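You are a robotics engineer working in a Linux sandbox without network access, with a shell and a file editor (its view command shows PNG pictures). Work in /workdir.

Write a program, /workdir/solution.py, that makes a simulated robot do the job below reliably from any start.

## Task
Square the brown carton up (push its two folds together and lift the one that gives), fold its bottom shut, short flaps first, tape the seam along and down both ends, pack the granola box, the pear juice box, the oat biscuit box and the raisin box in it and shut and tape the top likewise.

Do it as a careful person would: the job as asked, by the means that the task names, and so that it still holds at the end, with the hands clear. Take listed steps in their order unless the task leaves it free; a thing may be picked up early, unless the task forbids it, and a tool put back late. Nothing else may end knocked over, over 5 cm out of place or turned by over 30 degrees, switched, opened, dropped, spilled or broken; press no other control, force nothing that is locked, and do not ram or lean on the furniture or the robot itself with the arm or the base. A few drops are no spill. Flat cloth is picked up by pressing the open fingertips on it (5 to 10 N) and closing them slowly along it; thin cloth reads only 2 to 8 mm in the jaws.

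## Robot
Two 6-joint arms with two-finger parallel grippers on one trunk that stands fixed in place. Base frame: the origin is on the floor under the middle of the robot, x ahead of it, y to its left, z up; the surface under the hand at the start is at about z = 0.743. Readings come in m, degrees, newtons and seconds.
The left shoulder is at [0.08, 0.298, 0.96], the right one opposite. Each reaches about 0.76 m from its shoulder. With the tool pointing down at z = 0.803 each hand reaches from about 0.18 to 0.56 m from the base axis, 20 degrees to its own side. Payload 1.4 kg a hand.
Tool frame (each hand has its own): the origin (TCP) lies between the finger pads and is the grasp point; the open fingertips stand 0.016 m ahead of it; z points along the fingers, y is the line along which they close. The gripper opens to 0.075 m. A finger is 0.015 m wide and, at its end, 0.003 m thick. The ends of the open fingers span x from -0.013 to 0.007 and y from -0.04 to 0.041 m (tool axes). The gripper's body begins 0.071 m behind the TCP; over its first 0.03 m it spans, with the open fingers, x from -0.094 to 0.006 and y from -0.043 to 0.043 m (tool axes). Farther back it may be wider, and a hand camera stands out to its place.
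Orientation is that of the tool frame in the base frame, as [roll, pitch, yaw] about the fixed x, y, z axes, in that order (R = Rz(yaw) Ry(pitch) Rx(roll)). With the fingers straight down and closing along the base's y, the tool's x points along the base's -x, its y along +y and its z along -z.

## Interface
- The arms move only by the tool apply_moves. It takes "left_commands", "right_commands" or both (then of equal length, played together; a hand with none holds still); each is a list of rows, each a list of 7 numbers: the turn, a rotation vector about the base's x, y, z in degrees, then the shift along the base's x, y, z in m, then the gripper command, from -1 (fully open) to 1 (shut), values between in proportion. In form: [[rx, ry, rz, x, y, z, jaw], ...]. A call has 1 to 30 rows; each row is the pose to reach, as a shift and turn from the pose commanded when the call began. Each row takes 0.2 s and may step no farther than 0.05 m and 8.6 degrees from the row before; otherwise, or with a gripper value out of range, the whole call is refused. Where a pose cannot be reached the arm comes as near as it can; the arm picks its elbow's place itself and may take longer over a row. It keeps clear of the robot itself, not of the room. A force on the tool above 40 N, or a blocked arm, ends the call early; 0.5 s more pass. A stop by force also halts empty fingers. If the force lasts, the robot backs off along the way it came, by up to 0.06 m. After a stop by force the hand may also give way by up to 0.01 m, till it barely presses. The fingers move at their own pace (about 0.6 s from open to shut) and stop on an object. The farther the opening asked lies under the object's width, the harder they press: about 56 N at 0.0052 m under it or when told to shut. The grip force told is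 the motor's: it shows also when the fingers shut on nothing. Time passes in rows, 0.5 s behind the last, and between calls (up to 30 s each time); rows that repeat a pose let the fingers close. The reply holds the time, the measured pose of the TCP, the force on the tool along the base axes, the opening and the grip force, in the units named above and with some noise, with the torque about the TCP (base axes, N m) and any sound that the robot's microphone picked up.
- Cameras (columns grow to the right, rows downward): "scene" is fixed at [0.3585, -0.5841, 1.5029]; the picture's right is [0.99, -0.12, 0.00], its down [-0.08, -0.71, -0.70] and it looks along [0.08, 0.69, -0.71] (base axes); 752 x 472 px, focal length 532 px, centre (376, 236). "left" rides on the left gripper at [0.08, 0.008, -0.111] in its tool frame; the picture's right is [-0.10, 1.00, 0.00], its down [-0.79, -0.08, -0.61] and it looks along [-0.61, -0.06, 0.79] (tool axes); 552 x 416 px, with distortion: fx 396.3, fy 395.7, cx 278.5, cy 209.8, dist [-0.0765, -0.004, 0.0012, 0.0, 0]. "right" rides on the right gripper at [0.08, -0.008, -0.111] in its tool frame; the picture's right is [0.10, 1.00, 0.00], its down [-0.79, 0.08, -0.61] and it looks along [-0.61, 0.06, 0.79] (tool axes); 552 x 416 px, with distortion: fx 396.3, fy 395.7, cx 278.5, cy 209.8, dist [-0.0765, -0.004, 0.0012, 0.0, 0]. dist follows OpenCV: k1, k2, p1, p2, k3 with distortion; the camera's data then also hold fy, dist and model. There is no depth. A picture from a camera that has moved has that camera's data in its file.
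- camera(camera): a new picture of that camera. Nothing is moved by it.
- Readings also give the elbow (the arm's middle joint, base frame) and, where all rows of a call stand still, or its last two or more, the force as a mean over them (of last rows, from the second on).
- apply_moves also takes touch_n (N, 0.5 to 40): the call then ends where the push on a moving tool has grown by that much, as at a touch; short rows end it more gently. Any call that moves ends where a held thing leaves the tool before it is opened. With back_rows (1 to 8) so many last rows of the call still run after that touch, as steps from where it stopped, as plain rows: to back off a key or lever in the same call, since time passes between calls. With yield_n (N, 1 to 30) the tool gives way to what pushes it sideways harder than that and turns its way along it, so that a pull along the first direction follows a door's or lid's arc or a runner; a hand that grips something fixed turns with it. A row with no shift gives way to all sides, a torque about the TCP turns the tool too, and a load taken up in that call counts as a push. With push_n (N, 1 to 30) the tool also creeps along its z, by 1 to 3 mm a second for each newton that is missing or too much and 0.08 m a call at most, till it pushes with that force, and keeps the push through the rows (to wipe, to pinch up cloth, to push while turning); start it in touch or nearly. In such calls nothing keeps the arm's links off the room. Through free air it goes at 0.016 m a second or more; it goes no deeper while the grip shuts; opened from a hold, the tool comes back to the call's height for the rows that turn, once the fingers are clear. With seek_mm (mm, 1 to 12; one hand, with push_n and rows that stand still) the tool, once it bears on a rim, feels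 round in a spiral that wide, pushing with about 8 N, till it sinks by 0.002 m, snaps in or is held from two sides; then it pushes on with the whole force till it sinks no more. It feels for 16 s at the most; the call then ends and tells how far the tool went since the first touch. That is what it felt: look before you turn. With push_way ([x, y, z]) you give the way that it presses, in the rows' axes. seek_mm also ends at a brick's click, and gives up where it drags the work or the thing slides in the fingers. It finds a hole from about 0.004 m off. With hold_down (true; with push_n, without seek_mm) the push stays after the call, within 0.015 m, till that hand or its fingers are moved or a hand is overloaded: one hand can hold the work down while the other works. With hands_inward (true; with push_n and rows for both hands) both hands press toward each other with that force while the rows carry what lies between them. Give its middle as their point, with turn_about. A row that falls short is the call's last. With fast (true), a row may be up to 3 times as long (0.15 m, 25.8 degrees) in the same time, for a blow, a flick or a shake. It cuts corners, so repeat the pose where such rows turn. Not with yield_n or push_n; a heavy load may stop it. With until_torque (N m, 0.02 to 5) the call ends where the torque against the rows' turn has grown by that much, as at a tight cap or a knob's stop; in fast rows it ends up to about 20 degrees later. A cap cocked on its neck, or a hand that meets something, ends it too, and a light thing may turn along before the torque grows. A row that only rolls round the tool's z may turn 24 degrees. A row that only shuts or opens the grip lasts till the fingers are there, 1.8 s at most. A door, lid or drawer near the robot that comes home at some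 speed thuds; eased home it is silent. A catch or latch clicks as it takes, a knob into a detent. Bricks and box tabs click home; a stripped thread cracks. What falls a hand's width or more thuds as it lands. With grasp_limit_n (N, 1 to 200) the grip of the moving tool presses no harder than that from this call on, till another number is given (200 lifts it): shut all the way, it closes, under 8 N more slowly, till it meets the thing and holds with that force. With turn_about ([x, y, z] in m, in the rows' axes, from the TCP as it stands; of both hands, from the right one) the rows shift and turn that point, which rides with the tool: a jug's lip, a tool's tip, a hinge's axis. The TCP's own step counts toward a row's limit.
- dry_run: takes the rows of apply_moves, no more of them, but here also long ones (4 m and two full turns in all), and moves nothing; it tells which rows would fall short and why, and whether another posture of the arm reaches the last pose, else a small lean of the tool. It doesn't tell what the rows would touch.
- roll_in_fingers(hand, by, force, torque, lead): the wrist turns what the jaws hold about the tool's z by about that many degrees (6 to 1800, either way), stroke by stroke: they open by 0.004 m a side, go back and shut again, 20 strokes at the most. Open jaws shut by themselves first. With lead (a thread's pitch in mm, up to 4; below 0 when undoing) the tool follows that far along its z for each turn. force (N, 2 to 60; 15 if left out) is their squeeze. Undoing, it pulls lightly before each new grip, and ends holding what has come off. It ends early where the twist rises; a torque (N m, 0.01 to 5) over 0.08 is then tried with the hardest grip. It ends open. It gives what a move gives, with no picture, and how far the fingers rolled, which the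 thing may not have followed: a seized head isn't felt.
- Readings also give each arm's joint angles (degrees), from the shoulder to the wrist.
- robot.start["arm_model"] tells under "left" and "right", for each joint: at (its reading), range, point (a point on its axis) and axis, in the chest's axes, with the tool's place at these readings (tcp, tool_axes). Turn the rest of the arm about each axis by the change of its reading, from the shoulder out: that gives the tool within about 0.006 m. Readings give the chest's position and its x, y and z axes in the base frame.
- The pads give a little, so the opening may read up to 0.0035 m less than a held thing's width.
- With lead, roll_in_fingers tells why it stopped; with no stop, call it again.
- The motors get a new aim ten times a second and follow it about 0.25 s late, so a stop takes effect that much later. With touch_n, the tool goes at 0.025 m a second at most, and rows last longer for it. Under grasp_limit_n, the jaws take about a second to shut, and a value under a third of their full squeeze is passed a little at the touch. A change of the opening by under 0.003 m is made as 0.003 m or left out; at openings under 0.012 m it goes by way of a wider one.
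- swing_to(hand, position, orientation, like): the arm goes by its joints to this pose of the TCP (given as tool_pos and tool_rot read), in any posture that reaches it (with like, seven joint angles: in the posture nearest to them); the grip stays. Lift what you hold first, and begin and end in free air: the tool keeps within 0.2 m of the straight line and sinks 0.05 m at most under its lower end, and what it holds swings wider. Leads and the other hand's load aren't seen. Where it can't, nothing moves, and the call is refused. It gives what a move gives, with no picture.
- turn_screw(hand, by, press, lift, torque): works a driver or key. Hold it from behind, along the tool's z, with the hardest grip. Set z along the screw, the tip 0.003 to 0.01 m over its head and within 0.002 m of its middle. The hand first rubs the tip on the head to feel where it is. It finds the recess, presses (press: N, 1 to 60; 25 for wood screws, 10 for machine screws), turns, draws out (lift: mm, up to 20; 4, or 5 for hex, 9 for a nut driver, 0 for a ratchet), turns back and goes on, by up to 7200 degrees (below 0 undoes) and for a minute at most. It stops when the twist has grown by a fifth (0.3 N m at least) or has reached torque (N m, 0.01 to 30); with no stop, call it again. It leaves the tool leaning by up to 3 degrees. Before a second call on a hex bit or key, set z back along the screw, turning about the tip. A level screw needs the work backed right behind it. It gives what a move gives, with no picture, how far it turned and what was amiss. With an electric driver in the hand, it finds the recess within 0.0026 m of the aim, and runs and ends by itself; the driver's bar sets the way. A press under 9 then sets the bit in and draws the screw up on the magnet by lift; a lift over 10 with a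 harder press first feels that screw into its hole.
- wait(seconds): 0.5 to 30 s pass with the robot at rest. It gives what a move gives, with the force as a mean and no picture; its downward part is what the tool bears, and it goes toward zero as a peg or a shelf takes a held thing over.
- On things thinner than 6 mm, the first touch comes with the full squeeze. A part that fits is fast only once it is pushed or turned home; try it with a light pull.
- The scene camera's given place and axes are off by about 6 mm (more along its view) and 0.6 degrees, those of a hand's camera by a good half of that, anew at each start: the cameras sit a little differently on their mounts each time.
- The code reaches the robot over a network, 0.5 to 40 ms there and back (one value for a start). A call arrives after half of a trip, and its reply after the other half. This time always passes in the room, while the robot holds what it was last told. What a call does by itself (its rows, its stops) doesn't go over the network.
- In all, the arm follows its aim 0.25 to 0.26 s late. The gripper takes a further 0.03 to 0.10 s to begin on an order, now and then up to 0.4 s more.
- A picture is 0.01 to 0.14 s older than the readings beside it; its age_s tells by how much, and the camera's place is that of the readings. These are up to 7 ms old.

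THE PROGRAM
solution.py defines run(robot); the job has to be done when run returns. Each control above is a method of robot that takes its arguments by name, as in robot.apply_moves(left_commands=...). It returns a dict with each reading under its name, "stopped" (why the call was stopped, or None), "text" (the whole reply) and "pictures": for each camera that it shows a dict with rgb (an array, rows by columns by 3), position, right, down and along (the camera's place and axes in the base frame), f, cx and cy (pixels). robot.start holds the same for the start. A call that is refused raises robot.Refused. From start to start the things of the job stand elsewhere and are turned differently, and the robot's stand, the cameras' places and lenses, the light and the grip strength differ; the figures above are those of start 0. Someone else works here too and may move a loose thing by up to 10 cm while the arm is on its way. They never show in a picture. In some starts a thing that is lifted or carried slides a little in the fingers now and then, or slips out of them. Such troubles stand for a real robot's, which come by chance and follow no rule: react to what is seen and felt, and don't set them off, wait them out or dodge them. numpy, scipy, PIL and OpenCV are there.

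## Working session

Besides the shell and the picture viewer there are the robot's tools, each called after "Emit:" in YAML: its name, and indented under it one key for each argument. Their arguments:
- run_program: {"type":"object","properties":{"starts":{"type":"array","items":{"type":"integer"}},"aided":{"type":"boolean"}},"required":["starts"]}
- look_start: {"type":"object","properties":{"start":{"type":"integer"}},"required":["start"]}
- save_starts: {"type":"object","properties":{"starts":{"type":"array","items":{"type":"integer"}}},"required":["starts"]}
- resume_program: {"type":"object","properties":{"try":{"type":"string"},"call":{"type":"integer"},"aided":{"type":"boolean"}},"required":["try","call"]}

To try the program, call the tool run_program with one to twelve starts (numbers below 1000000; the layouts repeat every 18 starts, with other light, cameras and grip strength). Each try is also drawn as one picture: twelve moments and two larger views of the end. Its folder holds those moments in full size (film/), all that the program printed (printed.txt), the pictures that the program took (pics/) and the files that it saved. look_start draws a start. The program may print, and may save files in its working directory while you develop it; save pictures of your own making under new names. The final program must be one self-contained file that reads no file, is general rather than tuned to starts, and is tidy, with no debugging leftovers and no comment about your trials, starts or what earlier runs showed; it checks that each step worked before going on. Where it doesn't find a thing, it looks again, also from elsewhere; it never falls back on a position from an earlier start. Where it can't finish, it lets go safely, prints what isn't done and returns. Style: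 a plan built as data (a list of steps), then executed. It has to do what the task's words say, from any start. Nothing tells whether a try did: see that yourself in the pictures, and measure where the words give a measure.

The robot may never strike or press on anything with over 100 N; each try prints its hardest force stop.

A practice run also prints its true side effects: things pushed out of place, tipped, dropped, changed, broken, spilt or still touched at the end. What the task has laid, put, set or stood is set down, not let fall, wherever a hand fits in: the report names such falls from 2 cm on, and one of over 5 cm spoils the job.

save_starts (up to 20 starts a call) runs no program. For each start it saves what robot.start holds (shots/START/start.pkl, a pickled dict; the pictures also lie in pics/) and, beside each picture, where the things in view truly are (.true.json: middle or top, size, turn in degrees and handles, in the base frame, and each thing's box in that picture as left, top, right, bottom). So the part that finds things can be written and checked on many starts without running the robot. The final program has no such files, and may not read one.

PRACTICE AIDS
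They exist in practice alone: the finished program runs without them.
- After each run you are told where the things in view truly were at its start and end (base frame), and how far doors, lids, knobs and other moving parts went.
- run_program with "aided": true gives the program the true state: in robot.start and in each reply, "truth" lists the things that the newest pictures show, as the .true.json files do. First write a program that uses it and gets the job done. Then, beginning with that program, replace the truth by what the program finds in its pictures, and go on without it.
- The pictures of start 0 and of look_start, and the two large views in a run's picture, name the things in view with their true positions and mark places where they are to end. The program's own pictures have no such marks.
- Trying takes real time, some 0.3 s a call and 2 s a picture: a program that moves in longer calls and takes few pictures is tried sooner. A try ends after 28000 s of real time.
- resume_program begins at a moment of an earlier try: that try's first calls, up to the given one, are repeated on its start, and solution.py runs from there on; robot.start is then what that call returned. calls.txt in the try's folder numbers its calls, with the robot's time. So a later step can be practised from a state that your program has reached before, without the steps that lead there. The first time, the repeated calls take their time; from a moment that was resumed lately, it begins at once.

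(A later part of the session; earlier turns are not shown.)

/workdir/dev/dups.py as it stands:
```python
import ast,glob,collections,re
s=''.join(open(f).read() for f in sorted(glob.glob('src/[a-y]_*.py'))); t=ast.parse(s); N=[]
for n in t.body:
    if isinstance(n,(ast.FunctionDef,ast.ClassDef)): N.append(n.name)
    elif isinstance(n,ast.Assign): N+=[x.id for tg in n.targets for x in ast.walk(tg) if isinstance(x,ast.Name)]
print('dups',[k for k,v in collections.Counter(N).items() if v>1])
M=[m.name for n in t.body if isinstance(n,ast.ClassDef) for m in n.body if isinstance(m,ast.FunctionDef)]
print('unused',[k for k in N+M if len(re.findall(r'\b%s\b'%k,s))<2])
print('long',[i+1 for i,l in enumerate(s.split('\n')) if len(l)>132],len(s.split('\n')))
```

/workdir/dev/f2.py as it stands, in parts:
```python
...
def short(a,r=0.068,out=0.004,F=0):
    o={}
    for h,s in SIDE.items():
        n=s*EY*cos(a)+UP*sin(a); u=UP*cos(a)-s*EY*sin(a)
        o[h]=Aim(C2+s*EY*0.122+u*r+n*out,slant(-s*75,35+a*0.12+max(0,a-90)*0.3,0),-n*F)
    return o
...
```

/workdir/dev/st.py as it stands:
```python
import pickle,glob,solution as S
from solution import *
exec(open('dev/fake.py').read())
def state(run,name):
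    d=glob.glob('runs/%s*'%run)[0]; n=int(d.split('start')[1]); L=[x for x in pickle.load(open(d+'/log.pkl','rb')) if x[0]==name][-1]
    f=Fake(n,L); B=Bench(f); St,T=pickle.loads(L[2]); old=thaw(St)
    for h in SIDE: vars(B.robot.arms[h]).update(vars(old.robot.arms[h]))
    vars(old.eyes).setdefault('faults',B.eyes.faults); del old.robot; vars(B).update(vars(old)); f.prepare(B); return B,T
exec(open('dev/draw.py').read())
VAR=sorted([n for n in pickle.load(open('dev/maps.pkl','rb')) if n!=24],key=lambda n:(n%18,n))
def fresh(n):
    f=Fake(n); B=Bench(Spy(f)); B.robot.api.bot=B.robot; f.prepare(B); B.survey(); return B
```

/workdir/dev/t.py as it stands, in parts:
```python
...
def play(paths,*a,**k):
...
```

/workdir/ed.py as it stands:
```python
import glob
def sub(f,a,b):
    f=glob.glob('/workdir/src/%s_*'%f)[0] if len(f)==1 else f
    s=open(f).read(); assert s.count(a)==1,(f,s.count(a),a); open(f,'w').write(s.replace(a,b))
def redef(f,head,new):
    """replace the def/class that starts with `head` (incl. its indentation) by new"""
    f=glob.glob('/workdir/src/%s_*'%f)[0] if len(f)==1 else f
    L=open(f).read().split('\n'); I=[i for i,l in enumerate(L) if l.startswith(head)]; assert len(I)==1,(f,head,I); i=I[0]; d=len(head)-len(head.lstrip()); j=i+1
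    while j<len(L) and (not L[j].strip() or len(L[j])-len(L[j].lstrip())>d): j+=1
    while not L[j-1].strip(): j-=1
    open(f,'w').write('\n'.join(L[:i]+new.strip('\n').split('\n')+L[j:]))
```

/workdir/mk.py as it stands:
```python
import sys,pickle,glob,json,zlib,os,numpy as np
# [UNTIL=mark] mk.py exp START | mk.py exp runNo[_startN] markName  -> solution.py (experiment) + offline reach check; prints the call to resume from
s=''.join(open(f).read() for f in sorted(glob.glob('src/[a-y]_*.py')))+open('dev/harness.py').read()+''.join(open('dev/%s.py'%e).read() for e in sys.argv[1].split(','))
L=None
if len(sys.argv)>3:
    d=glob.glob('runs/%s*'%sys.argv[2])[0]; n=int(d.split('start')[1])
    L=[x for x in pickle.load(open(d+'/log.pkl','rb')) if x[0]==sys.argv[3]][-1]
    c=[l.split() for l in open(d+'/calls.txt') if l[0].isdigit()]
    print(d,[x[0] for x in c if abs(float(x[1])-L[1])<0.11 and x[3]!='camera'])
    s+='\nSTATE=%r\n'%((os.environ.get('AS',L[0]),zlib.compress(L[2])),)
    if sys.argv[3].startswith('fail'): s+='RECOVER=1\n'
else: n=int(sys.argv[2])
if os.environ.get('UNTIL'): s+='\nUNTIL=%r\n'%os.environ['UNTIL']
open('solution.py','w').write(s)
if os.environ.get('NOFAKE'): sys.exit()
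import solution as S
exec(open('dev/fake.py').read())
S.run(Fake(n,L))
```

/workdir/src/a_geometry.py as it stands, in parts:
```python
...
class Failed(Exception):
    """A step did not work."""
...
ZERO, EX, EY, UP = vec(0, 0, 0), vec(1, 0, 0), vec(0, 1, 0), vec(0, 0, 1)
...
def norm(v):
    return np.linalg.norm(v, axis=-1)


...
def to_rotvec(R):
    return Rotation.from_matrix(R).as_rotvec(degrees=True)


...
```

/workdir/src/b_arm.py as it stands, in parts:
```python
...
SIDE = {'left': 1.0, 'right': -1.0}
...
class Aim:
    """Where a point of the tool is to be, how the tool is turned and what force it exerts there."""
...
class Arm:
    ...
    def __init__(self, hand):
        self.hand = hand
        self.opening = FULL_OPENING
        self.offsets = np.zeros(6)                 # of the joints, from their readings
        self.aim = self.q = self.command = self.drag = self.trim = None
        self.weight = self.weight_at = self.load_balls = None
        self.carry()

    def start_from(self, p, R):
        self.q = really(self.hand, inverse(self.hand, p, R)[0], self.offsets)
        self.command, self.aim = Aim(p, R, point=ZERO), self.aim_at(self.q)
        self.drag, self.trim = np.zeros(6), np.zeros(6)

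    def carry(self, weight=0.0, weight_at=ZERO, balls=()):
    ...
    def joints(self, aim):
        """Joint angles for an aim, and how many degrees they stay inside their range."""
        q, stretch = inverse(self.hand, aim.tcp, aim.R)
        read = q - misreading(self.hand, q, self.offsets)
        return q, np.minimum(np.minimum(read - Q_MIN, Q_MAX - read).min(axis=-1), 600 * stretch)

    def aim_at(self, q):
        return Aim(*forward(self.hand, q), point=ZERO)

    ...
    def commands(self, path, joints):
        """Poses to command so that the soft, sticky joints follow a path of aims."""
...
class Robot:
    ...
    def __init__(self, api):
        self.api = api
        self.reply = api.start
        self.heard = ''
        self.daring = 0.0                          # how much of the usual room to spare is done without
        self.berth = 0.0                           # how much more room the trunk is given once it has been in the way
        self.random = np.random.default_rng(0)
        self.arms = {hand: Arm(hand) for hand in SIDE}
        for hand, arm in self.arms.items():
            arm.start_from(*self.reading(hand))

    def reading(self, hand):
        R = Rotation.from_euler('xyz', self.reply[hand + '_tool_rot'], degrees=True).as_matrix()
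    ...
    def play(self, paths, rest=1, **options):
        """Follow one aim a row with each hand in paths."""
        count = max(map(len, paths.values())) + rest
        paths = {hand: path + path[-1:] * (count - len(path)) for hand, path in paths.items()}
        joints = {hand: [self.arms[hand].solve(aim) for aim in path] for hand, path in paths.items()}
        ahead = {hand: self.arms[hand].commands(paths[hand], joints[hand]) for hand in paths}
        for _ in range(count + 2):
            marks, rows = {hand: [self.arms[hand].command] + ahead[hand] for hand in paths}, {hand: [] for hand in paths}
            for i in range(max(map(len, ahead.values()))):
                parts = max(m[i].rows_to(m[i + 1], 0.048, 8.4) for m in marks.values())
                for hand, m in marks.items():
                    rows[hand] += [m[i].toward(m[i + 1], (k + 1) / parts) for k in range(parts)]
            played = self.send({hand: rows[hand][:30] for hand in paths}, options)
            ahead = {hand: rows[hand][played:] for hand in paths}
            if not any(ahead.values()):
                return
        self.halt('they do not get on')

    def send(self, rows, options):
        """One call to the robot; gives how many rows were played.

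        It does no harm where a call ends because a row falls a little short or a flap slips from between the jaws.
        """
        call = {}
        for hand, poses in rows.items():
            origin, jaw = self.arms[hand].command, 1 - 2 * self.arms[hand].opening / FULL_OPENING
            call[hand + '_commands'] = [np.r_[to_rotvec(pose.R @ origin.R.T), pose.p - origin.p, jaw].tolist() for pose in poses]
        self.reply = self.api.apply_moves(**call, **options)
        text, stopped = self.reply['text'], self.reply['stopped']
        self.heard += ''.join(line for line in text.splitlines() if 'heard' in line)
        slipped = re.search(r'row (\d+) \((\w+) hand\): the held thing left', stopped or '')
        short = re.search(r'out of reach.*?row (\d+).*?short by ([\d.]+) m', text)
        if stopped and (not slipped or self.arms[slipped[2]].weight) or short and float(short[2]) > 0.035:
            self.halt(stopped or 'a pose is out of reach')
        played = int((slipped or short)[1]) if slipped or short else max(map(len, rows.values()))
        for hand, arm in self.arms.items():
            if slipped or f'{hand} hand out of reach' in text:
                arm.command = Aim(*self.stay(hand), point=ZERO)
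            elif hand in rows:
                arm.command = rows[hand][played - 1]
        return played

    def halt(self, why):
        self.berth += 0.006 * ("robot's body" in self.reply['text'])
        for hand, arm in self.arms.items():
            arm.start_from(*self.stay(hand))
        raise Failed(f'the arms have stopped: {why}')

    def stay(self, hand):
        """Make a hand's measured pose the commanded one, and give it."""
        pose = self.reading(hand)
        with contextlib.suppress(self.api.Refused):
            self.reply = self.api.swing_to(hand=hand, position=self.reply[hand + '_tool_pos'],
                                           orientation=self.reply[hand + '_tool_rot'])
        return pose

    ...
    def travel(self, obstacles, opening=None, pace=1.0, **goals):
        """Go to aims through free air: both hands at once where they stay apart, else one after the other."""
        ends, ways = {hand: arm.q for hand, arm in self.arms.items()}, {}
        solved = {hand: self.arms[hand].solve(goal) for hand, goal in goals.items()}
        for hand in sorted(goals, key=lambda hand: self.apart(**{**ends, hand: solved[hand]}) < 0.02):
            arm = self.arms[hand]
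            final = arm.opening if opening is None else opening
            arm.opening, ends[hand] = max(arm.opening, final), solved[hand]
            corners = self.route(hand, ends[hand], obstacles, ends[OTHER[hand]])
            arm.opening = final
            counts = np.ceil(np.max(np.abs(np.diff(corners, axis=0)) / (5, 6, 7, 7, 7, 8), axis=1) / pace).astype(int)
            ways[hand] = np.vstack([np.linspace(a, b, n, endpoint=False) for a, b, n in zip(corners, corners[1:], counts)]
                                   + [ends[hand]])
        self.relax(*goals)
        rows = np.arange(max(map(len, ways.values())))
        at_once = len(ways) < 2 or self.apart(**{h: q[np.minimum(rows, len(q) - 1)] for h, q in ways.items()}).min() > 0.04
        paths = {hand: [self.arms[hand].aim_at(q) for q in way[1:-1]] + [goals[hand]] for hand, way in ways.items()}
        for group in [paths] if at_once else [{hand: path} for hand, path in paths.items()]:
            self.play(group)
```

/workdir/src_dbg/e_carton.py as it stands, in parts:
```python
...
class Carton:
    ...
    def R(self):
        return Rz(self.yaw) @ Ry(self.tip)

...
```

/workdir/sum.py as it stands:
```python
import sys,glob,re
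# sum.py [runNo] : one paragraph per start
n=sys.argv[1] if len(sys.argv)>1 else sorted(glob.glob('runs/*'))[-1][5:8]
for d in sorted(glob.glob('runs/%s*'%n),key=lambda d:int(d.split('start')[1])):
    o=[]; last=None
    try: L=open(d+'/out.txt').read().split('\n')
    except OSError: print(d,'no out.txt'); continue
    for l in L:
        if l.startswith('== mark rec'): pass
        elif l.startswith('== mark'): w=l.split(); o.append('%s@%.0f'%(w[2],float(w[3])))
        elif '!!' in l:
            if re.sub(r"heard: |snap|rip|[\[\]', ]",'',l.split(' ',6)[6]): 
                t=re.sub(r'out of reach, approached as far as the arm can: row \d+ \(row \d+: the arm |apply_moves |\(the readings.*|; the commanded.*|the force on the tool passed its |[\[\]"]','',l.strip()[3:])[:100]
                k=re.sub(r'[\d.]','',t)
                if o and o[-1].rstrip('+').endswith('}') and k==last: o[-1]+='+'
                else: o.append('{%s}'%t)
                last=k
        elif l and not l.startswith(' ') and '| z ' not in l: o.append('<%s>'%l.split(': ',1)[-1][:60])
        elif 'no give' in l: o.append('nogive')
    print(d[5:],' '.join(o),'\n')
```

```bash
cd /workdir && cp -r src old/src_139 && python3 - <<'EOF'
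exec(open('ed.py').read())
sub('b','''        self.aim = self.q = self.command = self.drag = self.trim = None
''','''        self.adrift = False                        # whether the robot may hold another command than the one known here
        self.aim = self.q = self.command = self.drag = self.trim = None
''')
sub('b','''        self.command, self.aim = Aim(p, R, point=ZERO), self.aim_at(self.q)
        self.drag, self.trim = np.zeros(6), np.zeros(6)
''','''        self.aim, self.drag, self.trim = self.aim_at(self.q), np.zeros(6), np.zeros(6)
''')
sub('b','''        self.heard = ''
''','''        self.heard = self.told = ''
''')
sub('b','''            arm.start_from(*self.reading(hand))

    def reading''','''            arm.command = Aim(*self.reading(hand), point=ZERO)
            arm.start_from(*self.reading(hand))

    def reading''')
sub('b','''        ahead = {hand: self.arms[hand].commands(paths[hand], joints[hand]) for hand in paths}
''','''        ahead = {hand: self.arms[hand].commands(paths[hand], joints[hand]) for hand in paths}
        self.stay(*[hand for hand in paths if self.arms[hand].adrift])
''')
sub('b','''        text, stopped = self.reply['text'], self.reply['stopped']
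        self.heard += ''.join(line for line in text.splitlines() if 'heard' in line)
''','''        self.told, stopped = self.reply['text'], self.reply['stopped']
        self.heard += ''.join(line for line in self.told.splitlines() if 'heard' in line)
''')
sub('b','''short by ([\\d.]+) m', text)
        if stopped and (not slipped or self.arms[slipped[2]].weight) or short and float(short[2]) > 0.035:
            self.halt(stopped or 'a pose is out of reach')
        played = int((slipped or short)[1]) if slipped or short else max(map(len, rows.values()))
        for hand, arm in self.arms.items():
            if slipped or f'{hand} hand out of reach' in text:
                arm.command = Aim(*self.stay(hand), point=ZERO)
            elif hand in rows:
                arm.command = rows[hand][played - 1]
        return played
''','''short by ([\\d.]+) m', self.told)
        played = int((slipped or short)[1]) if slipped or short else max(map(len, rows.values()))
        for hand in rows:
            self.arms[hand].command = Aim(*self.reading(hand), point=ZERO) if stopped else rows[hand][played - 1]
        if stopped and (not slipped or self.arms[slipped[2]].weight) or short and float(short[2]) > 0.035:
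            self.halt(stopped or 'a pose is out of reach')
        self.stay(*[hand for hand in SIDE if slipped or f'{hand} hand out of reach' in self.told])
        return played
''')
redef('b','    def halt(','''
    def halt(self, why):
        self.berth += 0.006 * ("robot's body" in self.told)
        for hand, arm in self.arms.items():
            arm.start_from(*self.reading(hand))
            self.stay(hand)
        raise Failed(f'the arms have stopped: {why}')
''')
redef('b','    def stay(','''
    def stay(self, *hands):
        """Make the measured pose the commanded one; the robot refuses that while an arm is hemmed in."""
        for hand in hands:
            arm, pose = self.arms[hand], Aim(*self.reading(hand), point=ZERO)
            try:
                self.reply = self.api.swing_to(hand=hand, position=self.reply[hand + '_tool_pos'],
                                               orientation=self.reply[hand + '_tool_rot'])
                arm.command, arm.adrift = pose, False
            except self.api.Refused:
                arm.adrift = True

    def astray(self, hand):
        """Whether a hand in free air is farther from its command than the soft joints allow."""
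        arm, (p, R) = self.arms[hand], self.reading(hand)
        return norm(p - arm.command.p) > 0.03 + 0.006 * arm.weight or norm(to_rotvec(R @ arm.command.R.T)) > 8 + arm.weight
''')
sub('b','''            self.play(group)
''','''            self.play(group)
        for hand in filter(self.astray, goals):
            self.stay(hand)
            self.play({hand: [goals[hand]]})
''')
EOF
grep -n "'text'\]\|\.carry(" src/*.py; cat dev/harness.py | head -80
```

```text
src/b_arm.py:136:        self.carry()
src/b_arm.py:260:        self.told, stopped = self.reply['text'], self.reply['stopped']
src/j_handle.py:88:    bench.robot.arms[hand].carry()
src/j_handle.py:108:    robot.arms[hand].carry(*load_of(thing, grasp))
src/k_tape.py:93:    robot.arms['right'].carry(*load_of(bench.things[GUN], TAPING))

# ---- experiment harness
import os as _os, pickle as _pk, io as _io, contextlib as _cl, traceback as _tb, time as _time, zlib as _zl
np.set_printoptions(precision=3, suppress=True, linewidth=170)
def freeze(x):
    if isinstance(x,dict): return {k:freeze(v) for k,v in x.items() if k not in ('api','pictures') and not callable(v)}
    if isinstance(x,(list,tuple)): return type(x)(freeze(v) for v in x)
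    if type(x).__name__ in ('Bench','Robot','Arm','Aim','Eyes','Thing','Carton','Block','View','Fit','Grasp'): return {'__c':type(x).__name__,**freeze({k:v for k,v in vars(x).items() if k not in ('tones','free')})}
    return x
def thaw(x):
    if isinstance(x,(list,tuple)): return type(x)(thaw(v) for v in x)
    if not isinstance(x,dict): return x
    d={k:thaw(v) for k,v in x.items() if k!='__c'}
    if '__c' not in x: return d
    o=object.__new__(globals()[x['__c']]); vars(o).update(d); return o
class Spy:
    """logs calls, keeps truth"""
    def __init__(s,api):
        s.api=api; s.Refused=api.Refused; s.start=api.start; s.T={}; s.fresh={}; s.now={}; s.log=[]; s.bot=None; s.verbose=False; s.pics=[]; s.looks=[]; s.fake=type(api).__name__=='Fake'
        if 'left_tool_pos' not in s.start: s.start=api.wait(seconds=0.5)
        s.note(s.start); s.t=s.start['time_s']
    def note(s,r):
        s.fresh={x['name']:x for x in r.get('truth') or []}; s.T.update(s.fresh)
    def camera(s,**k):
        r=s.api.camera(**k); s.note(r); s.now.update(s.fresh); s.pics.append([k['camera'],s.t,dict(s.fresh)]); return r
    def __getattr__(s,n):
        def f(**k):
            try: r=getattr(s.api,n)(**k)
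            except s.Refused as e: print('   !! %.1f'%s.t,n,'REFUSED',k.get('hand'),str(e)[:200]); raise
            s.t=r.get('time_s',s.t); s.now={}
            ex=[l for l in r['text'].split('\n') if not l.startswith(('left_','right_','chest','time_s','left joints','right joints','stops so far'))]
            if ex and 'heard: rip' not in ex[0]: print('   !! %.1f'%s.t,n,ex)
            if n=='apply_moves' and s.verbose and not s.fake:
                for h in SIDE:
                    if h+'_commands' in k:
                        a=s.bot.arms[h]; s.bot.reply=r; p=s.bot.place(h)
                        print('  t=%.1f'%s.t,h[0],p,'err',((p-a.aim.p)*1000).round(),'F',np.round(r[h+'_wrist_force']),'op',r[h+'_opening'])
            return r
        return f
def mark(B,name):
    a=B.robot.api; a.log.append((name,a.t,_pk.dumps((freeze(B),a.T)))); print('== mark',name,a.t,'cpu %.0f'%(_time.process_time()-_T0))
def truth_of(T,c):
    """true centre (xy), yaw, skew near the believed carton c"""
    g=lambda n:T.get('brown carton'+n); P=lambda n:vec(*g(n)['centre']); o={}
    for a,b in (('',' back wall'),(' left wall',' right wall')):
        if g(a) and g(b): o['p']=(P(a)+P(b))/2
    for n in (' left wall',' right wall'):
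        if g(n) and 'now' in g(n): o['wall']=g(n)['now']
    if g(' back wall') and 'wall' not in o: o['wall']=180-g(' back wall')['now']
    for n in (' front top flap',' back top flap',' front bottom flap',' back bottom flap'):
        if g(n) and 'axis' in g(n): o['yaw']=c.yaw+wrap(heading(vec(*g(n)['axis']))-90-c.yaw,180)
    if 'p' not in o and 'yaw' in o:
        for n in (' left wall',' right wall'):
            if g(n): d=direction(o['yaw']+90); o['p']=P(n)-d*np.sign((P(n)-c.centre)@d)*0.12
    return o
def flaps_of(T): return ' '.join('%s=%g'%(''.join(w[0] for w in n.split()[2:4]),round(t['now'])) for n,t in sorted(T.items()) if 'now' in t and abs(t['now'])>1.5 and 'flap' in n)
def report(B,fit=None):
    a=B.robot.api; c=B.carton; o=truth_of(a.now,c)
    print('   %s#%d t=%.0f'%('see' if fit else 'peek',len(a.pics),a.t),*((c.place[:2],'yaw %.0f skew %.0f'%(c.yaw,c.skew),' '.join('%s%.0f'%(k[0],v) for k,v in c.flaps.items()),'sup %.2f/%d'%(fit.support,fit.evidence)) if fit else ()),
          '| err',((c.centre-o['p'])*1000).round() if 'p' in o else '?','%.0f'%(c.yaw-o['yaw']) if 'yaw' in o else '?','wall',o.get('wall'),flaps_of(a.now))
def peek(B,*cams):
    if B.robot.api.fake: return
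    for c in cams or ('scene',): B.view(c)
    report(B)
_view=Bench.view
def _v(B,camera):
    v=_view(B,camera); a=B.robot.api; a.pics[-1].append(dict(op=B.robot.opening(camera) if camera in SIDE else 0,balls=v.balls,white=B.eyes.white[camera].copy(),error=v.error_from(B.eyes.faults[camera]),faults=B.eyes.faults[camera],read=v.read,carton=freeze(B.carton),things=freeze(B.things))); return v
Bench.view=_v
_glance=Bench.glance
def _g(B,*a,**k):
    api=B.robot.api
    if api.fake: return [],Fit(0,np.zeros((3,6)),1,100)
    api.looks.append((len(api.pics),freeze((B.carton,a,k)))); fit=None
    try: views,fit=_glance(B,*a,**k)
    finally: report(B,fit)
    return views,fit
Bench.glance=_g
def errs_of(B,only=None):
    T=B.robot.api.T; o=[]
    for n,t in B.things.items():
```

```bash
cd /workdir && sed -n 80,200p dev/harness.py | cut -c1-260; cat dev/p.py
```

```text
    for n,t in B.things.items():
        if only and n!=only: continue
        x=T.get({GUN:'red tape gun'}.get(n,n))
        if x: o.append('%s %.0f,%.0f,%.0f'%(n[:4],*(t.place-vec(*x['centre']))[:2]*1000,wrap(t.yaw-x['yaw'],180 if 'box' in n else 360)))
    return ' | '.join(o)+''.join(' | z %.0f'%((B.z-x['foot_top_z'][0])*1000) for n,x in T.items() if 'pear' in n)
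def run(api):
    global _T0; _T0=_time.process_time()
    spy=Spy(api); B=Bench(spy); f=_io.StringIO(); done=None
    if 'STATE' in globals():
        done,blob=STATE; S,T=_pk.loads(_zl.decompress(blob)); spy.T={**T,**spy.T}; old=thaw(S)
        for h in SIDE: vars(B.robot.arms[h]).update(vars(old.robot.arms[h]))
        vars(old).setdefault('last_seen',old.carton); del old.robot; vars(old).pop('stations',0); vars(B).update(vars(old))
    spy.bot=B.robot; globals()['_B']=B
    if spy.fake: api.prepare(B)
    with _cl.redirect_stdout(f):
        try: main(B,done)
        except Exception: print(''.join([l[:170]+'\n' for l in _tb.format_exc().splitlines() if l.strip(' ~^')][-7:]))
        mark(B,'end')
    if spy.fake: print(f.getvalue()[-int(_os.environ.get('V',1500)):] if 'V' in _os.environ or 'Error' in f.getvalue() or 'Failed' in f.getvalue() else 'kinematics ok, cpu %.0f'%(_time.process_time()-_T0)); return
    open('out.txt','w').write(f.getvalue()); _pk.dump(spy.log,open('log.pkl','wb')); _pk.dump((spy.pics,spy.looks),open('pics.pkl','wb'))
NAMES='survey square gun stand shorts longs tape flip pack1 pack2 pack3 pack4 shorts2 longs2 tape2 home clear'.split()
def main(B,done):
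    if globals().get('RECOVER'): works(B,'recover',recover)
    for n,step in list(zip(NAMES,PLAN))[NAMES.index(done)+1 if done in NAMES else 0:]:
        if not carry_out(B,*step): print('GAVE UP (Failed) at',n); break
        mark(B,n)
        if n=='survey': print(errs_of(B),*[a.offsets.round(1) for a in B.robot.arms.values()]); report(B)
        if n==globals().get('UNTIL'): break

def roller_report(r,m,miss):
    B=r.bench; a=B.robot.api
    if a.fake: return
    if m[2]%90==0: B.view('left'); B.view('scene')
    R=B.carton.R; o=truth_of(a.now,B.carton); mm=lambda v:(v@R*1000).round().astype(int); g=a.now.get('red tape gun'); p,Rr=forward('right',B.robot.posture('right'))
    print('   roll',m,'miss',mm(miss),'felt',mm(r.felt),'trim',mm(r.trim),'moved',mm(o['p']-B.carton.centre) if 'p' in o else '','%.0f'%(o.get('yaw',np.nan)-B.carton.yaw),
          'gun',mm(vec(*g['centre'])-p-Rr@TAPING.in_tool(vec(0,0,.029))) if g else '',' '.join(x for x in flaps_of(a.now).split() if x[-3:]!='=90'),B.robot.heard[getattr(r,'n',0):].replace('heard:','')); r.n=len(B.robot.heard)
def felt(r,h):
    a=r.arms[h]; q=inverse(h,*r.reading(h))[0]; lag=inverse(h,a.command.p,a.command.R)[0]-q
    J=np.array([lean_for(h,q,e,a.aim.point) for e in np.eye(3)]).T
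    return np.linalg.lstsq(J/friction(q)[:,None],lag/friction(q),rcond=None)[0]
def tips(B,*x):
    c=B.carton; o=truth_of(B.robot.api.now,c); p0=o.get('p',c.centre); r=B.robot
    if not r.api.fake: print('      ',np.round(x,1),' | '.join('%s at %s miss %s F %s'%(h[0],(((r.place(h)-p0)@c.R-UP*HEIGHT/2)*1000).round(),((r.place(h)-r.aim(h).p)@c.R*1000).round(),(felt(r,h)@c.R).round(1)) for h in SIDE))

def folds_report(what):
    B=_B; r=B.robot; c=B.carton
    if r.api.fake: return
    B.view('scene'); B.view('left'); T=r.api.now; R=Rz(c.yaw); f=T.get('brown carton'); o=truth_of(T,c)
    print('    ',what,'#%d'%len(r.api.pics),' | '.join('%s %s F %s'%(h[0],((r.place(h)-c.place)@R*1000).round(),(felt(r,h)@R).round()) for h in SIDE),'span %.0f'%(1000*norm(r.place('left')-r.place('right'))),
          'true',((o['p']-c.place)@R*1000).round() if 'p' in o else '?','%.0f'%(o.get('yaw',np.nan)-c.yaw),o.get('wall'))
def packed_report(B):
    T=B.robot.api.now
    print('     packed:',*['%s %s yaw %.0f tilt %s |'%(n[:4],((vec(*T[n]['centre'])-B.carton.centre)@B.carton.R*1000).round(),wrap(T[n]['yaw']-B.carton.yaw-90,180),T[n].get('tilt')) for n in B.packed if n in T])

def traced(name,say,after=False):
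    f=globals()[name]
    def g(*a,**k):
        if not after: print('  >',name,say(*a))
        r=f(*a,**k)
        if after: print('  >',name,say(r,*a))
        return r
    globals()[name]=g
_at=lambda t:'(%.2f %.2f %.0f)'%(*t.place[:2],t.yaw)
_gr=lambda g:'off %.3f dip %.0f'%(g.p[0],np.degrees(np.arcsin(-g.R[2,2])))
traced('choose_station',lambda r,B,u,f,s,*_:'%s -> %s spare %.3f %s'%(_at(B.carton),_at(r[0]),f(B.imagined(),r[0]),s or ''),True)
traced('plan_shift',lambda r,B,g:'%s -> %s'%(_at(B.carton),_at(r[1][-1])),True)
traced('drag',lambda B,b,h,a,*r:'%s %s -> %s %s z %s nx %.2f'%(b.name,_at(B.things[b.name]),_at(b),h,a.R[:,2].round(2),a.R[2,0]))
traced('pick_up',lambda B,h,n,g:'%s %s %s'%(n,_at(B.things[n]),_gr(g)))
traced('pinch_flap',lambda B,h,b,p:'%s at %s z %s x %s'%(h,((p.p-B.carton.centre)@B.carton.R*1000).round(),(p.R[:,2]@B.carton.R).round(2),(p.R[:,0]@B.carton.R).round(2)))
traced('put_down',lambda B,h,g,t:_at(t))
_recover=recover
def recover(B):
    a=B.robot.api; k=sum(n.startswith('fail') for n,*_ in a.log)+1
    mark(B,'fail%d'%k); _recover(B); mark(B,'rec%d'%k)

_spot=Bench.spot
def _s(B,name,views):
    r=_spot(B,name,views); print('   spot',r,errs_of(B,name)); return r
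Bench.spot=_s
_reaches=Roller.reaches
def _r(r,m):
    aim,f=r.at(*m),r.felt; ok=_reaches(r,m); B=r.bench
    if not B.robot.api.fake:
        mm=lambda v:(v@B.carton.R*1000).round().astype(int)
        print('   roll',m,ok,'miss',mm(B.robot.place('right')-aim.p-f),'felt',mm(r.felt),'trim',mm(r.trim),'FL',np.round(B.robot.reply['left_wrist_force']),B.robot.heard[getattr(r,'n',0):].replace('heard:','')); r.n=len(B.robot.heard)
    return ok
Roller.reaches=_r
_sight=Roller.sight
def _si(r):
    p=r.point; _sight(r); print('      sight',((r.bench.robot.aim('right').R@(r.point-p))@r.bench.carton.R*1000).round())
Roller.sight=_si
traced('tape_contrast',lambda r,*a:' '.join('%d'%round(100*x) for x in r),True)
_pack=pack_a_box
def _p(B):
    _pack(B)
    if not B.robot.api.fake: packed_report(B)
PLAN=[(w,_p if f is _pack else f) for w,f in PLAN]
_share=share_inside
def share_inside(B,name):
    if B.robot.api.fake:
        try: _share(B,name)
        except AttributeError: return 1
    r=_share(B,name); print('   inside #%d %s %.3f'%(len(B.robot.api.pics),name,r)); return r
_travel=Robot.travel
GAPS=[]
def _tr(r,obstacles,opening=None,pace=1.0,**goals):
    _travel(r,obstacles,opening,pace,**goals)
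    if r.api.fake: return
    for h in goals:
        p,R=r.reading(h); c=r.arms[h].command; d=p-c.p; a=norm(to_rotvec(R@c.R.T)); GAPS.append((norm(d),a,r.arms[h].weight))
        if norm(d)>.025 or a>7: print('   gap %.1f'%r.api.t,h,(d*1000).round(),'%.1f deg'%a,'load',r.arms[h].weight)
Robot.travel=_tr
```

```bash
cd /workdir && UNTIL=tape2 AS=longs2 NOFAKE=1 python3 mk.py p 135_start215 fail3; python3 sum.py 135 | grep -A12 215 | cut -c1-700 | head -30
```

```text
runs/135_start215 ['691']
135_start215 survey@25 square@248 gun@248 stand@272 shorts@369 longs@473 tape@616 flip@684 pack1@760 pack2@808 pack3@861 <the oat biscuit box has been moved> fail1@894 pack4@1016 {1075.9 right hand would meet the robot's body; short by 0.013 m and 2.0 degrees), 'stopped in row 30} <the arms have stopped: stopped in row 30 (right hand): the f> fail2@1077 shorts2@1148 longs2@1256 {1338.7 'left hand would meet the other arm; short by 0.011 m and 1.0 degrees)'}++++++ <the arms have stopped: they do not get on> fail3@1344 {1404.6 'stopped in row 9 (left hand): limit at 61 N } <the arms have stopped: stopped in row 9 (left hand): the for> fail4@1406 <the tape gun sits askew in the jaws> fail5@1488

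135_start1000 survey@25 <there is no way to slide the carton> fail1@275 square@578 gun@631 stand@738 shorts@831 longs@938 tape@1061 flip@1129 <the raisin box has been moved> fail2@1167 pack1@1234 pack2@1289 pack3@1466 {1482.4 'stopped in row 3 (right hand): limit at 40 N } <the arms have stopped: stopped in row 3 (right hand): the fo> fail3@1484 pack4@1585 shorts2@1685 longs2@1789 {1894.9 'stopped in row 5 (right hand): the held thing left the tool} <the arms have stopped: stopped in row 5 (right hand): the he> fail4@1896 tape2@2057 {2084.8 right hand would meet the robot's body; short by 0.019 m and 1.0 degrees)}+ <the arms have stopped: a pose is out of reach> fail5@2088 {2091.3 right hand

135_start2011 survey@25 {234.7 left hand would meet the robot's body; short by 0.005 m and 0.0 degrees)}+++++++++++ square@322 gun@322 stand@367 {449.6 'stopped in row 2 (left hand): the held thing left the tool} {451.7 swing_to 'stopped (right hand): the held thing left the tool} {454.1 'stopped in row 3 (left hand): the held thing left the tool} shorts@468 longs@576 tape@723 flip@802 pack1@875 pack2@924 pack3@977 pack4@1089 shorts2@1188 longs2@1317 {1361.5 'the right wrist leant on something, up to 12 N', 'stopped in row 13 (right hand): the arm wa} <the arms have stopped: stopped in row 13 (right hand): the a> fail1@1363 tape2@1504 home@1534 clear@1537 end@1537 

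135_start3073 survey@25 <there is no way to slide the carton> fail1@269 <there is no way to slide the carton> fail2@293 <there is no way to slide the carton> fail3@328 {399.5 left hand would meet the robot's body; short by 0.008 m and 5.0 degrees)}+++++++++++++++ <the arms have stopped: they do not get on> fail4@424 {425.2 left hand would meet the robot's body; short by 0.003 m and 1.0 degrees)}++++++ <the arms have stopped: a pose is out of reach> fail5@476 {477.2 left hand would meet the robot's body; short by 0.003 m and 1.0 degrees)} <there is no way to slide the carton> fail6@488 {573.3 left hand would meet the robot's body; short by 0.004 m and 1.0 degrees)}+++++ {584.4 'stopped in row
```

Emit:
resume_program:
  try: "135_start215"
  call: 691
  aided: true

```text
start 215: the program ran to its end; ended at 1485 s after 69 calls; force stops 0; side effects: none; picture: runs/140_start215/film.png
truly, at the start (base frame, m): brown carton middle [0.381, -0.224, 0.747], turned -114.0 degrees; granola box middle [0.347, 0.036, 0.764], turned -151.0 degrees; brown carton inside top [0.34, -0.206, 0.834], turned -114.0 degrees; pear juice box middle [0.59, 0.128, 0.764], turned 142.0 degrees; oat biscuit box middle [0.556, -0.1, 0.761], turned -27.0 degrees; raisin box middle [0.64, -0.013, 0.758], turned -157.0 degrees; brown carton front bottom flap middle [0.295, -0.186, 0.747], turned to 0.0 degrees (shut 90.0, open 0.0); brown carton back bottom flap middle [0.226, -0.341, 0.757], turned to 0.0 degrees (shut 90.0, open 0.0); brown carton left bottom flap middle [0.313, -0.155, 0.754], turned to 0.0 degrees (shut 90.0, open 0.0); brown carton back wall middle [0.312, -0.379, 0.757], turned to 178.0 degrees (shut 90.0, open 0.0); brown carton left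 wall middle [0.395, -0.192, 0.754], turned to 2.0 degrees (shut 90.0, open 0.0); brown carton front top flap middle [0.466, -0.262, 0.747], turned to 0.0 degrees (shut 90.0, open 0.0); brown carton left top flap middle [0.477, -0.228, 0.754], turned to 0.0 degrees (shut 90.0, open 0.0); brown carton back top flap middle [0.398, -0.417, 0.757], turned to 0.0 degrees (shut 90.0, open 0.0); leaflet middle [0.605, -0.444, 0.878], turned -128.0 degrees; red tape gun middle [0.108, -0.58, 0.775], turned -55.0 degrees
truly, at the end (base frame, m): brown carton middle [0.49, -0.011, 0.798], turned -44.0 degrees; brown carton back top flap middle [0.4, -0.105, 0.848], turned to 90.2 degrees (shut 90.0, open 0.0); brown carton left top flap middle [0.374, -0.018, 0.845], turned to 90.0 degrees (shut 90.0, open 0.0); brown carton back wall middle [0.37, -0.136, 0.798], turned to 90.3 degrees (shut 90.0, open 0.0); brown carton left wall middle [0.342, 0.012, 0.798], turned to 89.7 degrees (shut 90.0, open 0.0); brown carton right top flap middle [0.486, -0.128, 0.845], turned to 90.0 degrees (shut 90.0, open 0.0); brown carton front top flap middle [0.46, -0.042, 0.848], turned to 90.3 degrees (shut 90.0, open 0.0); brown carton right wall middle [0.517, -0.158, 0.798], turned to 89.7 degrees (shut 90.0, open 0.0); red tape gun middle [0.319, -0.491, 0.775], turned 70.0 degrees
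truly, parts that move: brown carton front bottom flap turns from 90 (shut) to 0 (open) degrees: 0 at the start, 0 to 0 on the way, 0 at the end; brown carton back bottom flap turns from 90 (shut) to 0 (open) degrees: 0 at the start, 0 to 0 on the way, 0 at the end; brown carton left bottom flap turns from 90 (shut) to 0 (open) degrees: 0 at the start, 0 to 0 on the way, 0 at the end; brown carton back wall turns from 90 (shut) to 0 (open) degrees: 178 at the start, 90.3 to 178 on the way, 90.3 at the end; brown carton left wall turns from 90 (shut) to 0 (open) degrees: 2 at the start, 2 to 89.7 on the way, 89.7 at the end; brown carton front top flap turns from 90 (shut) to 0 (open) degrees: 0 at the start, 0 to 90.3 on the way, 90.3 at the end; brown carton left top flap turns from 90 (shut) to 0 (open) degrees: 0 at the start, 0 to 90 on the way, 90 at the end; brown carton back top flap turns from 90 (shut) to 0 (open) degrees: 0 at the start, 0 to 90.3 on the way, 90.2 at the end
```

```bash
cd /workdir && cut -c1-220 runs/140_start215/out.txt | head -70
```

```text
== mark fail1 1344.2 cpu 0
  > put_down (0.32 -0.49 71)
   !! 1360.5 apply_moves ['heard: snap']
   see#3 t=1376 [ 0.427 -0.072] yaw 45 skew 2 n102 f78 l89 r88 sup 0.59/90 | err [-1.  0. -1.] 0 wall 89.7 bt=90 ft=90 lt=90 rt=90
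== mark rec1 1376.3 cpu 1
  > choose_station (0.43 -0.07 45) -> (0.43 -0.07 45) spare 0.019 
  > pick_up tape gun (0.32 -0.49 71) off -0.060 dip 80
   spot True tape -1,7,0 | z -7
   spot True tape -1,7,1 | z -7
   gap 1399.2 right [ -4.  -2. -25.] 6.3 deg load 3.5
   see#10 t=1412 [ 0.428 -0.071] yaw 45 skew 1 n90 f90 l90 r90 sup 0.52/42 | err [-0.  2. -1.] -0 wall 89.7 bt=90 ft=90 lt=90
      sight [-6.  0.  4.]
   roll (-1, 0.059, -90, 32, 5) True miss [-2  1 -1] felt [0 0 0] trim [1 0 0] FL [ 1. -2. 16.]  rip
   !! 1419.5 apply_moves ['heard: snap, rip']
   roll (-1, 0.03, -90, 32, 5) True miss [ 0  1 -5] felt [0 1 0] trim [1 0 4] FL [ 1. -1. 15.]  snap, rip
   roll (-1, 0.011, -90, 32, 4) True miss [ 1  0 -1] felt [0 1 0] trim [0 0 4] FL [ 1. -2. 16.] 
   roll (-0.9, 0, 0, 30, 0, 0.008) True miss [ 2 -2  1] felt [0 1 0] trim [-1  1  0] FL [ 2. -2. 14.] 
   roll (-0.9, 0, 0, 30, 3) True miss [ 1 -5 -2] felt [0 1 0] trim [-1  4  0] FL [ 2. -2. 13.]  rip
   roll (-0.88, 0, 0, 28, 7) True miss [ 3 -8 -3] felt [ 0  1 -2] trim [-3  9  0] FL [ 1. -2. 13.] 
   roll (-0.7, 0, 0, 16, 7) True miss [ 2 -3 -1] felt [ 0  1 -2] trim [-4 11  0] FL [ 2. -2. 14.]  rip
   roll (-0.45, 0, 0, 3, 7) True miss [-1  1  0] felt [ 0  1 -3] trim [-3 10  0] FL [ 2. -2. 14.]  rip
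   roll (-0.2, 0, 0, 0, 7) True miss [ 0 -2  0] felt [ 0  1 -3] trim [-3 11  0] FL [ 2. -2. 14.]  rip
   roll (0.15, 0, 0, 0, 7) True miss [ 0 -1  0] felt [ 0  0 -3] trim [-3 11  0] FL [-1.  1. 19.]  rip, rip
   roll (0.42, 0, 0, -9, 7) True miss [-2  4  0] felt [ 0  0 -3] trim [-2  9  0] FL [-1.  0. 19.]  rip
   roll (0.64, 0, 0, -26, 7) True miss [-3  2  0] felt [ 0  0 -2] trim [0 8 0] FL [-1.  1. 19.]  rip
   roll (1, 0.02, 90, -52, 5.5) True miss [ -9 -10   4] felt [ 0 -6 -2] trim [ 5  0 -2] FL [-1.  1. 19.]  rip rip
   roll (1, 0.04, 90, -52, 5.5) True miss [ 2 -5  6] felt [ 0 -9 -2] trim [ 4  0 -6] FL [-2.  1. 18.] 
   roll (1, 0.059, 90, -52, 5.5) True miss [ 5 -2  2] felt [  0 -10  -2] trim [ 1  0 -7] FL [-2.  1. 19.]  rip, snap, rip
   roll (1, 0.035, 90, -52, 5.5) True miss [ -1  -2 -10] felt [  0 -12  -2] trim [ 2  0 -1] FL [-0.  0. 19.] 
   !! 1454.8 apply_moves ['heard: snap, rip']
   roll (1, 0.008, 90, -52, 5.5) True miss [-3 -2 -7] felt [  0 -13  -2] trim [3 0 4] FL [-2.  0. 18.]  snap, rip
  > put_down (0.32 -0.49 71)
   !! 1468.5 apply_moves ['heard: snap']
   see#13 t=1485 [ 0.43  -0.073] yaw 46 skew 0 n90 f90 l90 r90 sup 0.57/79 | err [ 1.  0. -1.] 0 wall 89.7 bt=90 ft=90 lt=90 rt=90
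  > tape_contrast 73 70 71 71 70 72 72 68 71 68 68 67 72 70 71 72 73 71 70 77 77 71
== mark tape2 1484.6 cpu 5
== mark end 1484.6 cpu 5
```

```bash
cd /workdir && cat dev/all.py; python3 mk.py p 14; python3 dev/dups.py
```

```text
# python3 dev/all.py [variants] : whole plan on the Fake
import sys,os,io,contextlib,re,multiprocessing as mp
os.environ['V']='100000'; os.environ['OMP_NUM_THREADS']=os.environ['OPENBLAS_NUM_THREADS']='1'
exec(open('dev/st.py').read())
if os.environ.get("OFF"): Fake.offsets=eval(os.environ["OFF"])
def one(n):
    f=io.StringIO()
    with contextlib.redirect_stdout(f): S.run(Fake(n))
    o=f.getvalue(); open('/tmp/fake%d.txt'%n,'w').write(o); L=o.split('\n')
    bad=[l[:110] for l in L if l and not l.startswith((' ','==','{'))]
    return '%3d %s shifts %d picks %d drags %d | %s'%(n,L[-3][8:],o.count('> plan_shift'),o.count('> pick_up'),o.count('> drag'),' ; '.join(dict.fromkeys(bad)))
with mp.Pool(2) as p:
    for r in p.imap(one,list(map(int,sys.argv[1:])) or VAR): print(r,flush=True)
kinematics ok, cpu 32
dups []
unused []
long [1325, 1464, 1489, 1712, 2246, 2443] 2612
```

```bash
cd /workdir && timeout 560 python3 dev/all.py 0 3 5 9 12 17; cat src/[a-y]_*.py > solution.py; cat dev/dups.py; for n in 1325 1464 1489 1712 2246 2443; do sed -n ${n}p solution.py | awk '{print length($0)": "$0}'; done; grep -n contextlib solution.py
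```

```text
  0 end 985.8 cpu 29 shifts 6 picks 9 drags 0 | 
  3 end 1130.5 cpu 74 shifts 7 picks 9 drags 3 | 
  5 end 1026.2 cpu 36 shifts 6 picks 9 drags 1 | 
  9 end 1063.2 cpu 37 shifts 7 picks 10 drags 1 | 
 12 end 987.9 cpu 31 shifts 6 picks 10 drags 0 | 
 17 end 1006.9 cpu 33 shifts 6 picks 10 drags 0 | 
import ast,glob,collections,re
s=''.join(open(f).read() for f in sorted(glob.glob('src/[a-y]_*.py'))); t=ast.parse(s); N=[]
for n in t.body:
    if isinstance(n,(ast.FunctionDef,ast.ClassDef)): N.append(n.name)
    elif isinstance(n,ast.Assign): N+=[x.id for tg in n.targets for x in ast.walk(tg) if isinstance(x,ast.Name)]
print('dups',[k for k,v in collections.Counter(N).items() if v>1])
M=[m.name for n in t.body if isinstance(n,ast.ClassDef) for m in n.body if isinstance(m,ast.FunctionDef)]
print('unused',[k for k in N+M if len(re.findall(r'\b%s\b'%k,s))<2])
print('long',[i+1 for i,l in enumerate(s.split('\n')) if len(l)>132],len(s.split('\n')))
133:             tests.append((Aim(spot, R @ Rz(heading(inward @ R) + 90 + roll), inward), bench.surroundings() + carton.blocks(), other))
134:     robot.move(left=[robot.aim('left').shifted(away * leftward + up * UP) for away, up in ((0.02, 0.01), (0.05, 0.07), (0.15, 0.18))])
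134:     spare = min(*(bench.robot.comfort(hand, [(stage[hand].shifted(-0.01 * UP), bench.surroundings()[1:]) for stage in stages], 0.0)[0]
134:                'right': (Aim(ZERO, slant(carton.yaw + aside, steep, 90), point=TIP + 0.039 * EY), np.abs(aside) + np.abs(steep - 58))}
135:             way, best = np.unravel_index(np.argmax(np.minimum(spare, ENOUGH) - np.abs(BOX_OFFSET) / 5 - BOX_LEAN / 30000), spare.shape)
134:     bench.robot.travel(bench.obstacles(), FULL_OPENING, left=aims[np.argmax(np.minimum(spare, ENOUGH))], right=bench.resting('right'))
1:import contextlib
```

```bash
cd /workdir && sed -i '/^import contextlib$/d' src/a_geometry.py && cat src/a_geometry.py src/y_plan.py; wc -l src/*.py
```

```text
import copy
import functools
import itertools
import math
import re
from dataclasses import dataclass, field, replace

import cv2
import numpy as np
from scipy import linalg, optimize
from scipy.spatial.transform import Rotation


class Failed(Exception):
    """A step did not work."""


class Cramped(Failed):
    """No way to do a step leaves enough room to spare."""


# ---------------------------------------------------------------- geometry
# Lengths are in metres, angles in degrees. Most functions also take whole arrays of candidates.

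def vec(*values):
    return np.stack(np.broadcast_arrays(*values), axis=-1).astype(float)


ZERO, EX, EY, UP = vec(0, 0, 0), vec(1, 0, 0), vec(0, 1, 0), vec(0, 0, 1)
LEVEL = EX + EY


def norm(v):
    return np.linalg.norm(v, axis=-1)


def unit(v):
    return v / np.linalg.norm(v, axis=-1, keepdims=True)


def sin(degrees):
    return np.sin(np.radians(degrees))


def cos(degrees):
    return np.cos(np.radians(degrees))


def angle_of(x, y):
    return np.degrees(np.arctan2(y, x))


def heading(v):
    return angle_of(v[..., 0], v[..., 1])


def direction(degrees):
    return vec(cos(degrees), sin(degrees), 0)


def wrap(degrees, period=360):
    return (degrees + period / 2) % period - period / 2


def about_axis(i, degrees):
    c, s, j, k = cos(degrees), sin(degrees), (i + 1) % 3, (i + 2) % 3
    R = np.zeros(np.shape(c) + (3, 3))
    R[..., i, i], R[..., j, j], R[..., k, k], R[..., k, j], R[..., j, k] = 1, c, c, s, -s
    return R


def Rx(degrees):
    return about_axis(0, degrees)


def Ry(degrees):
    return about_axis(1, degrees)


def Rz(degrees):
    return about_axis(2, degrees)


def slant(azimuth, dip, roll=0):
    """The axes of a tool that points along an azimuth and dips below the horizon."""
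    return Rz(azimuth) @ Ry(90 + dip) @ Rz(roll)


def turned(R, v):
    return (R @ v[..., None])[..., 0]


def from_rotvec(degrees):
    return Rotation.from_rotvec(degrees, degrees=True).as_matrix()


def to_rotvec(R):
    return Rotation.from_matrix(R).as_rotvec(degrees=True)


def combinations(*choices):
    """One flat array for each list of choices, together covering all combinations."""
    return [axis.ravel().astype(float) for axis in np.meshgrid(*choices)]


@dataclass
class Block:
    """A cuboid: its middle, its axes and its edge lengths."""
    centre: np.ndarray
    R: np.ndarray
    size: np.ndarray
    touchable: bool = False       # whether the fingers are meant to come right up to it

    def distance(self, points):
        d = np.abs((points - self.centre) @ self.R) - self.size / 2
        return norm(np.maximum(d, 0)) + np.minimum(d.max(axis=-1), 0)


def distance_to(blocks, points):
    return np.min([block.distance(points) for block in blocks], axis=0, initial=1.0)



# ---------------------------------------------------------------- the plan

ATTEMPTS = 10
MOST_DARING = 0.012       # about as much as the balls that cover an arm stand off it


def back_off(bench, hand):
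    """Draw a hand out of whatever it is at, always toward more room."""
    robot = bench.robot
    obstacles = bench.surroundings(*bench.held) + (bench.carton.blocks(solid=False) if bench.carton else [])
    aims = [robot.aim(hand).shifted(ZERO)]
    ways = unit(vec(*combinations((-1, 0, 1), (-1, 0, 1), (0.1, 1))))
    for _ in range(8):
        options = aims[-1].shifted(0.025 * ways)
        spare = robot.comfort(hand, [(options, obstacles, robot.arms[OTHER[hand]].q)])
        best = np.argmax(spare + 0.01 * ways @ (UP - options.R[:, 2]) - (robot.arms[hand].joints(options)[1] < 0))
        if robot.arms[hand].joints(options[best])[1] < 0:
            break
        aims.append(options[best])
        if spare[best] > 0.055:
            break
    robot.relax(hand)
    robot.move(step=0.012, **{hand: aims})


def recover(bench):
    """After a mishap: draw back, put down what is still held, and find what has moved."""
    robot, carton = bench.robot, bench.carton
    packing = carton and carton.based and not carton.tip
    inside = packing and norm(robot.place('left') - carton.centre) < 0.14 and carton.footprint().distance(robot.place('left')) < 0
    for hand, arm in robot.arms.items():
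        if not arm.weight and 0.001 < robot.opening(hand) < 0.045:
            robot.grip(**{hand: robot.opening(hand) + 0.03})
        back_off(bench, hand)
    for name, (hand, grasp) in list(bench.held.items()):
        if robot.opening(hand) > 0.015:
            put_down(bench, hand, grasp, bench.things[name])
        else:
            let_go(bench, name)
            if name in BOXES and packing:
                account_for(bench, name, inside)
            else:
                bench.search(name)
    if carton:
        unsure = [name for name, angle in carton.flaps.items() if angle < 75 and not carton.tip]
        bench.look(guesses=[carton, carton.sprung()], flaps=unsure)


def look_round(bench):
    bench.survey()


def clear_hands(bench):
    robot = bench.robot
    for name, (hand, _) in list(bench.held.items()):
        lower(robot, hand, robot.aim(hand).shifted((bench.z + 0.02 - robot.aim(hand).tcp[2]) * UP))
        let_go(bench, name)
        back_off(bench, hand)
    robot.travel(bench.obstacles(), FULL_OPENING, **{hand: bench.resting(hand) for hand in SIDE})


PLAN = [('look the table over', look_round),
        ('square the carton up', square_up),
        ('draw the tape gun within reach', draw_gun_near),
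        ('stand the carton up, bottom uppermost', stand_up),
        ('fold the short bottom flaps', fold_short_flaps),
        ('fold the long bottom flaps', fold_long_flaps),
        ('tape the bottom', tape_seam),
        ('turn the carton over', turn_over),
        *(('pack a box', pack_a_box) for _ in BOXES),
        ('fold the short top flaps', fold_short_flaps),
        ('fold the long top flaps', fold_long_flaps),
        ('tape the top', tape_seam),
        ('put the tape gun back', put_gun_back),
        ('draw the hands clear', clear_hands)]


def works(bench, what, action):
    try:
        action(bench)
    except (Failed, ValueError, bench.robot.api.Refused) as mishap:
        print(f'{what}: {mishap}')
        if isinstance(mishap, Cramped):
            bench.robot.daring = min(bench.robot.daring + 0.003, MOST_DARING)
        return False
    return True


def carry_out(bench, what, action):
    bench.robot.daring = bench.robot.berth = 0.0
    for _ in range(ATTEMPTS):
        if works(bench, what, action):
            return True
        if not any(works(bench, 'recover', recover) for _ in range(3)):
            break
    return False


def run(robot):
    bench = Bench(robot)
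    for i, step in enumerate(PLAN):
        if not carry_out(bench, *step):
            works(bench, *PLAN[-1])
            print('Not done:', '; '.join(what for what, _ in PLAN[i:-1]))
            return
   121 src/a_geometry.py
   414 src/b_arm.py
   200 src/c_view.py
   296 src/d_things.py
   114 src/e_carton.py
   148 src/f_bench.py
   107 src/g_shift.py
   171 src/h_square.py
   198 src/i_fold.py
   130 src/j_handle.py
   246 src/k_tape.py
   123 src/l_boxes.py
    73 src/m_station.py
   162 src/n_pack.py
   107 src/y_plan.py
  2610 total
```

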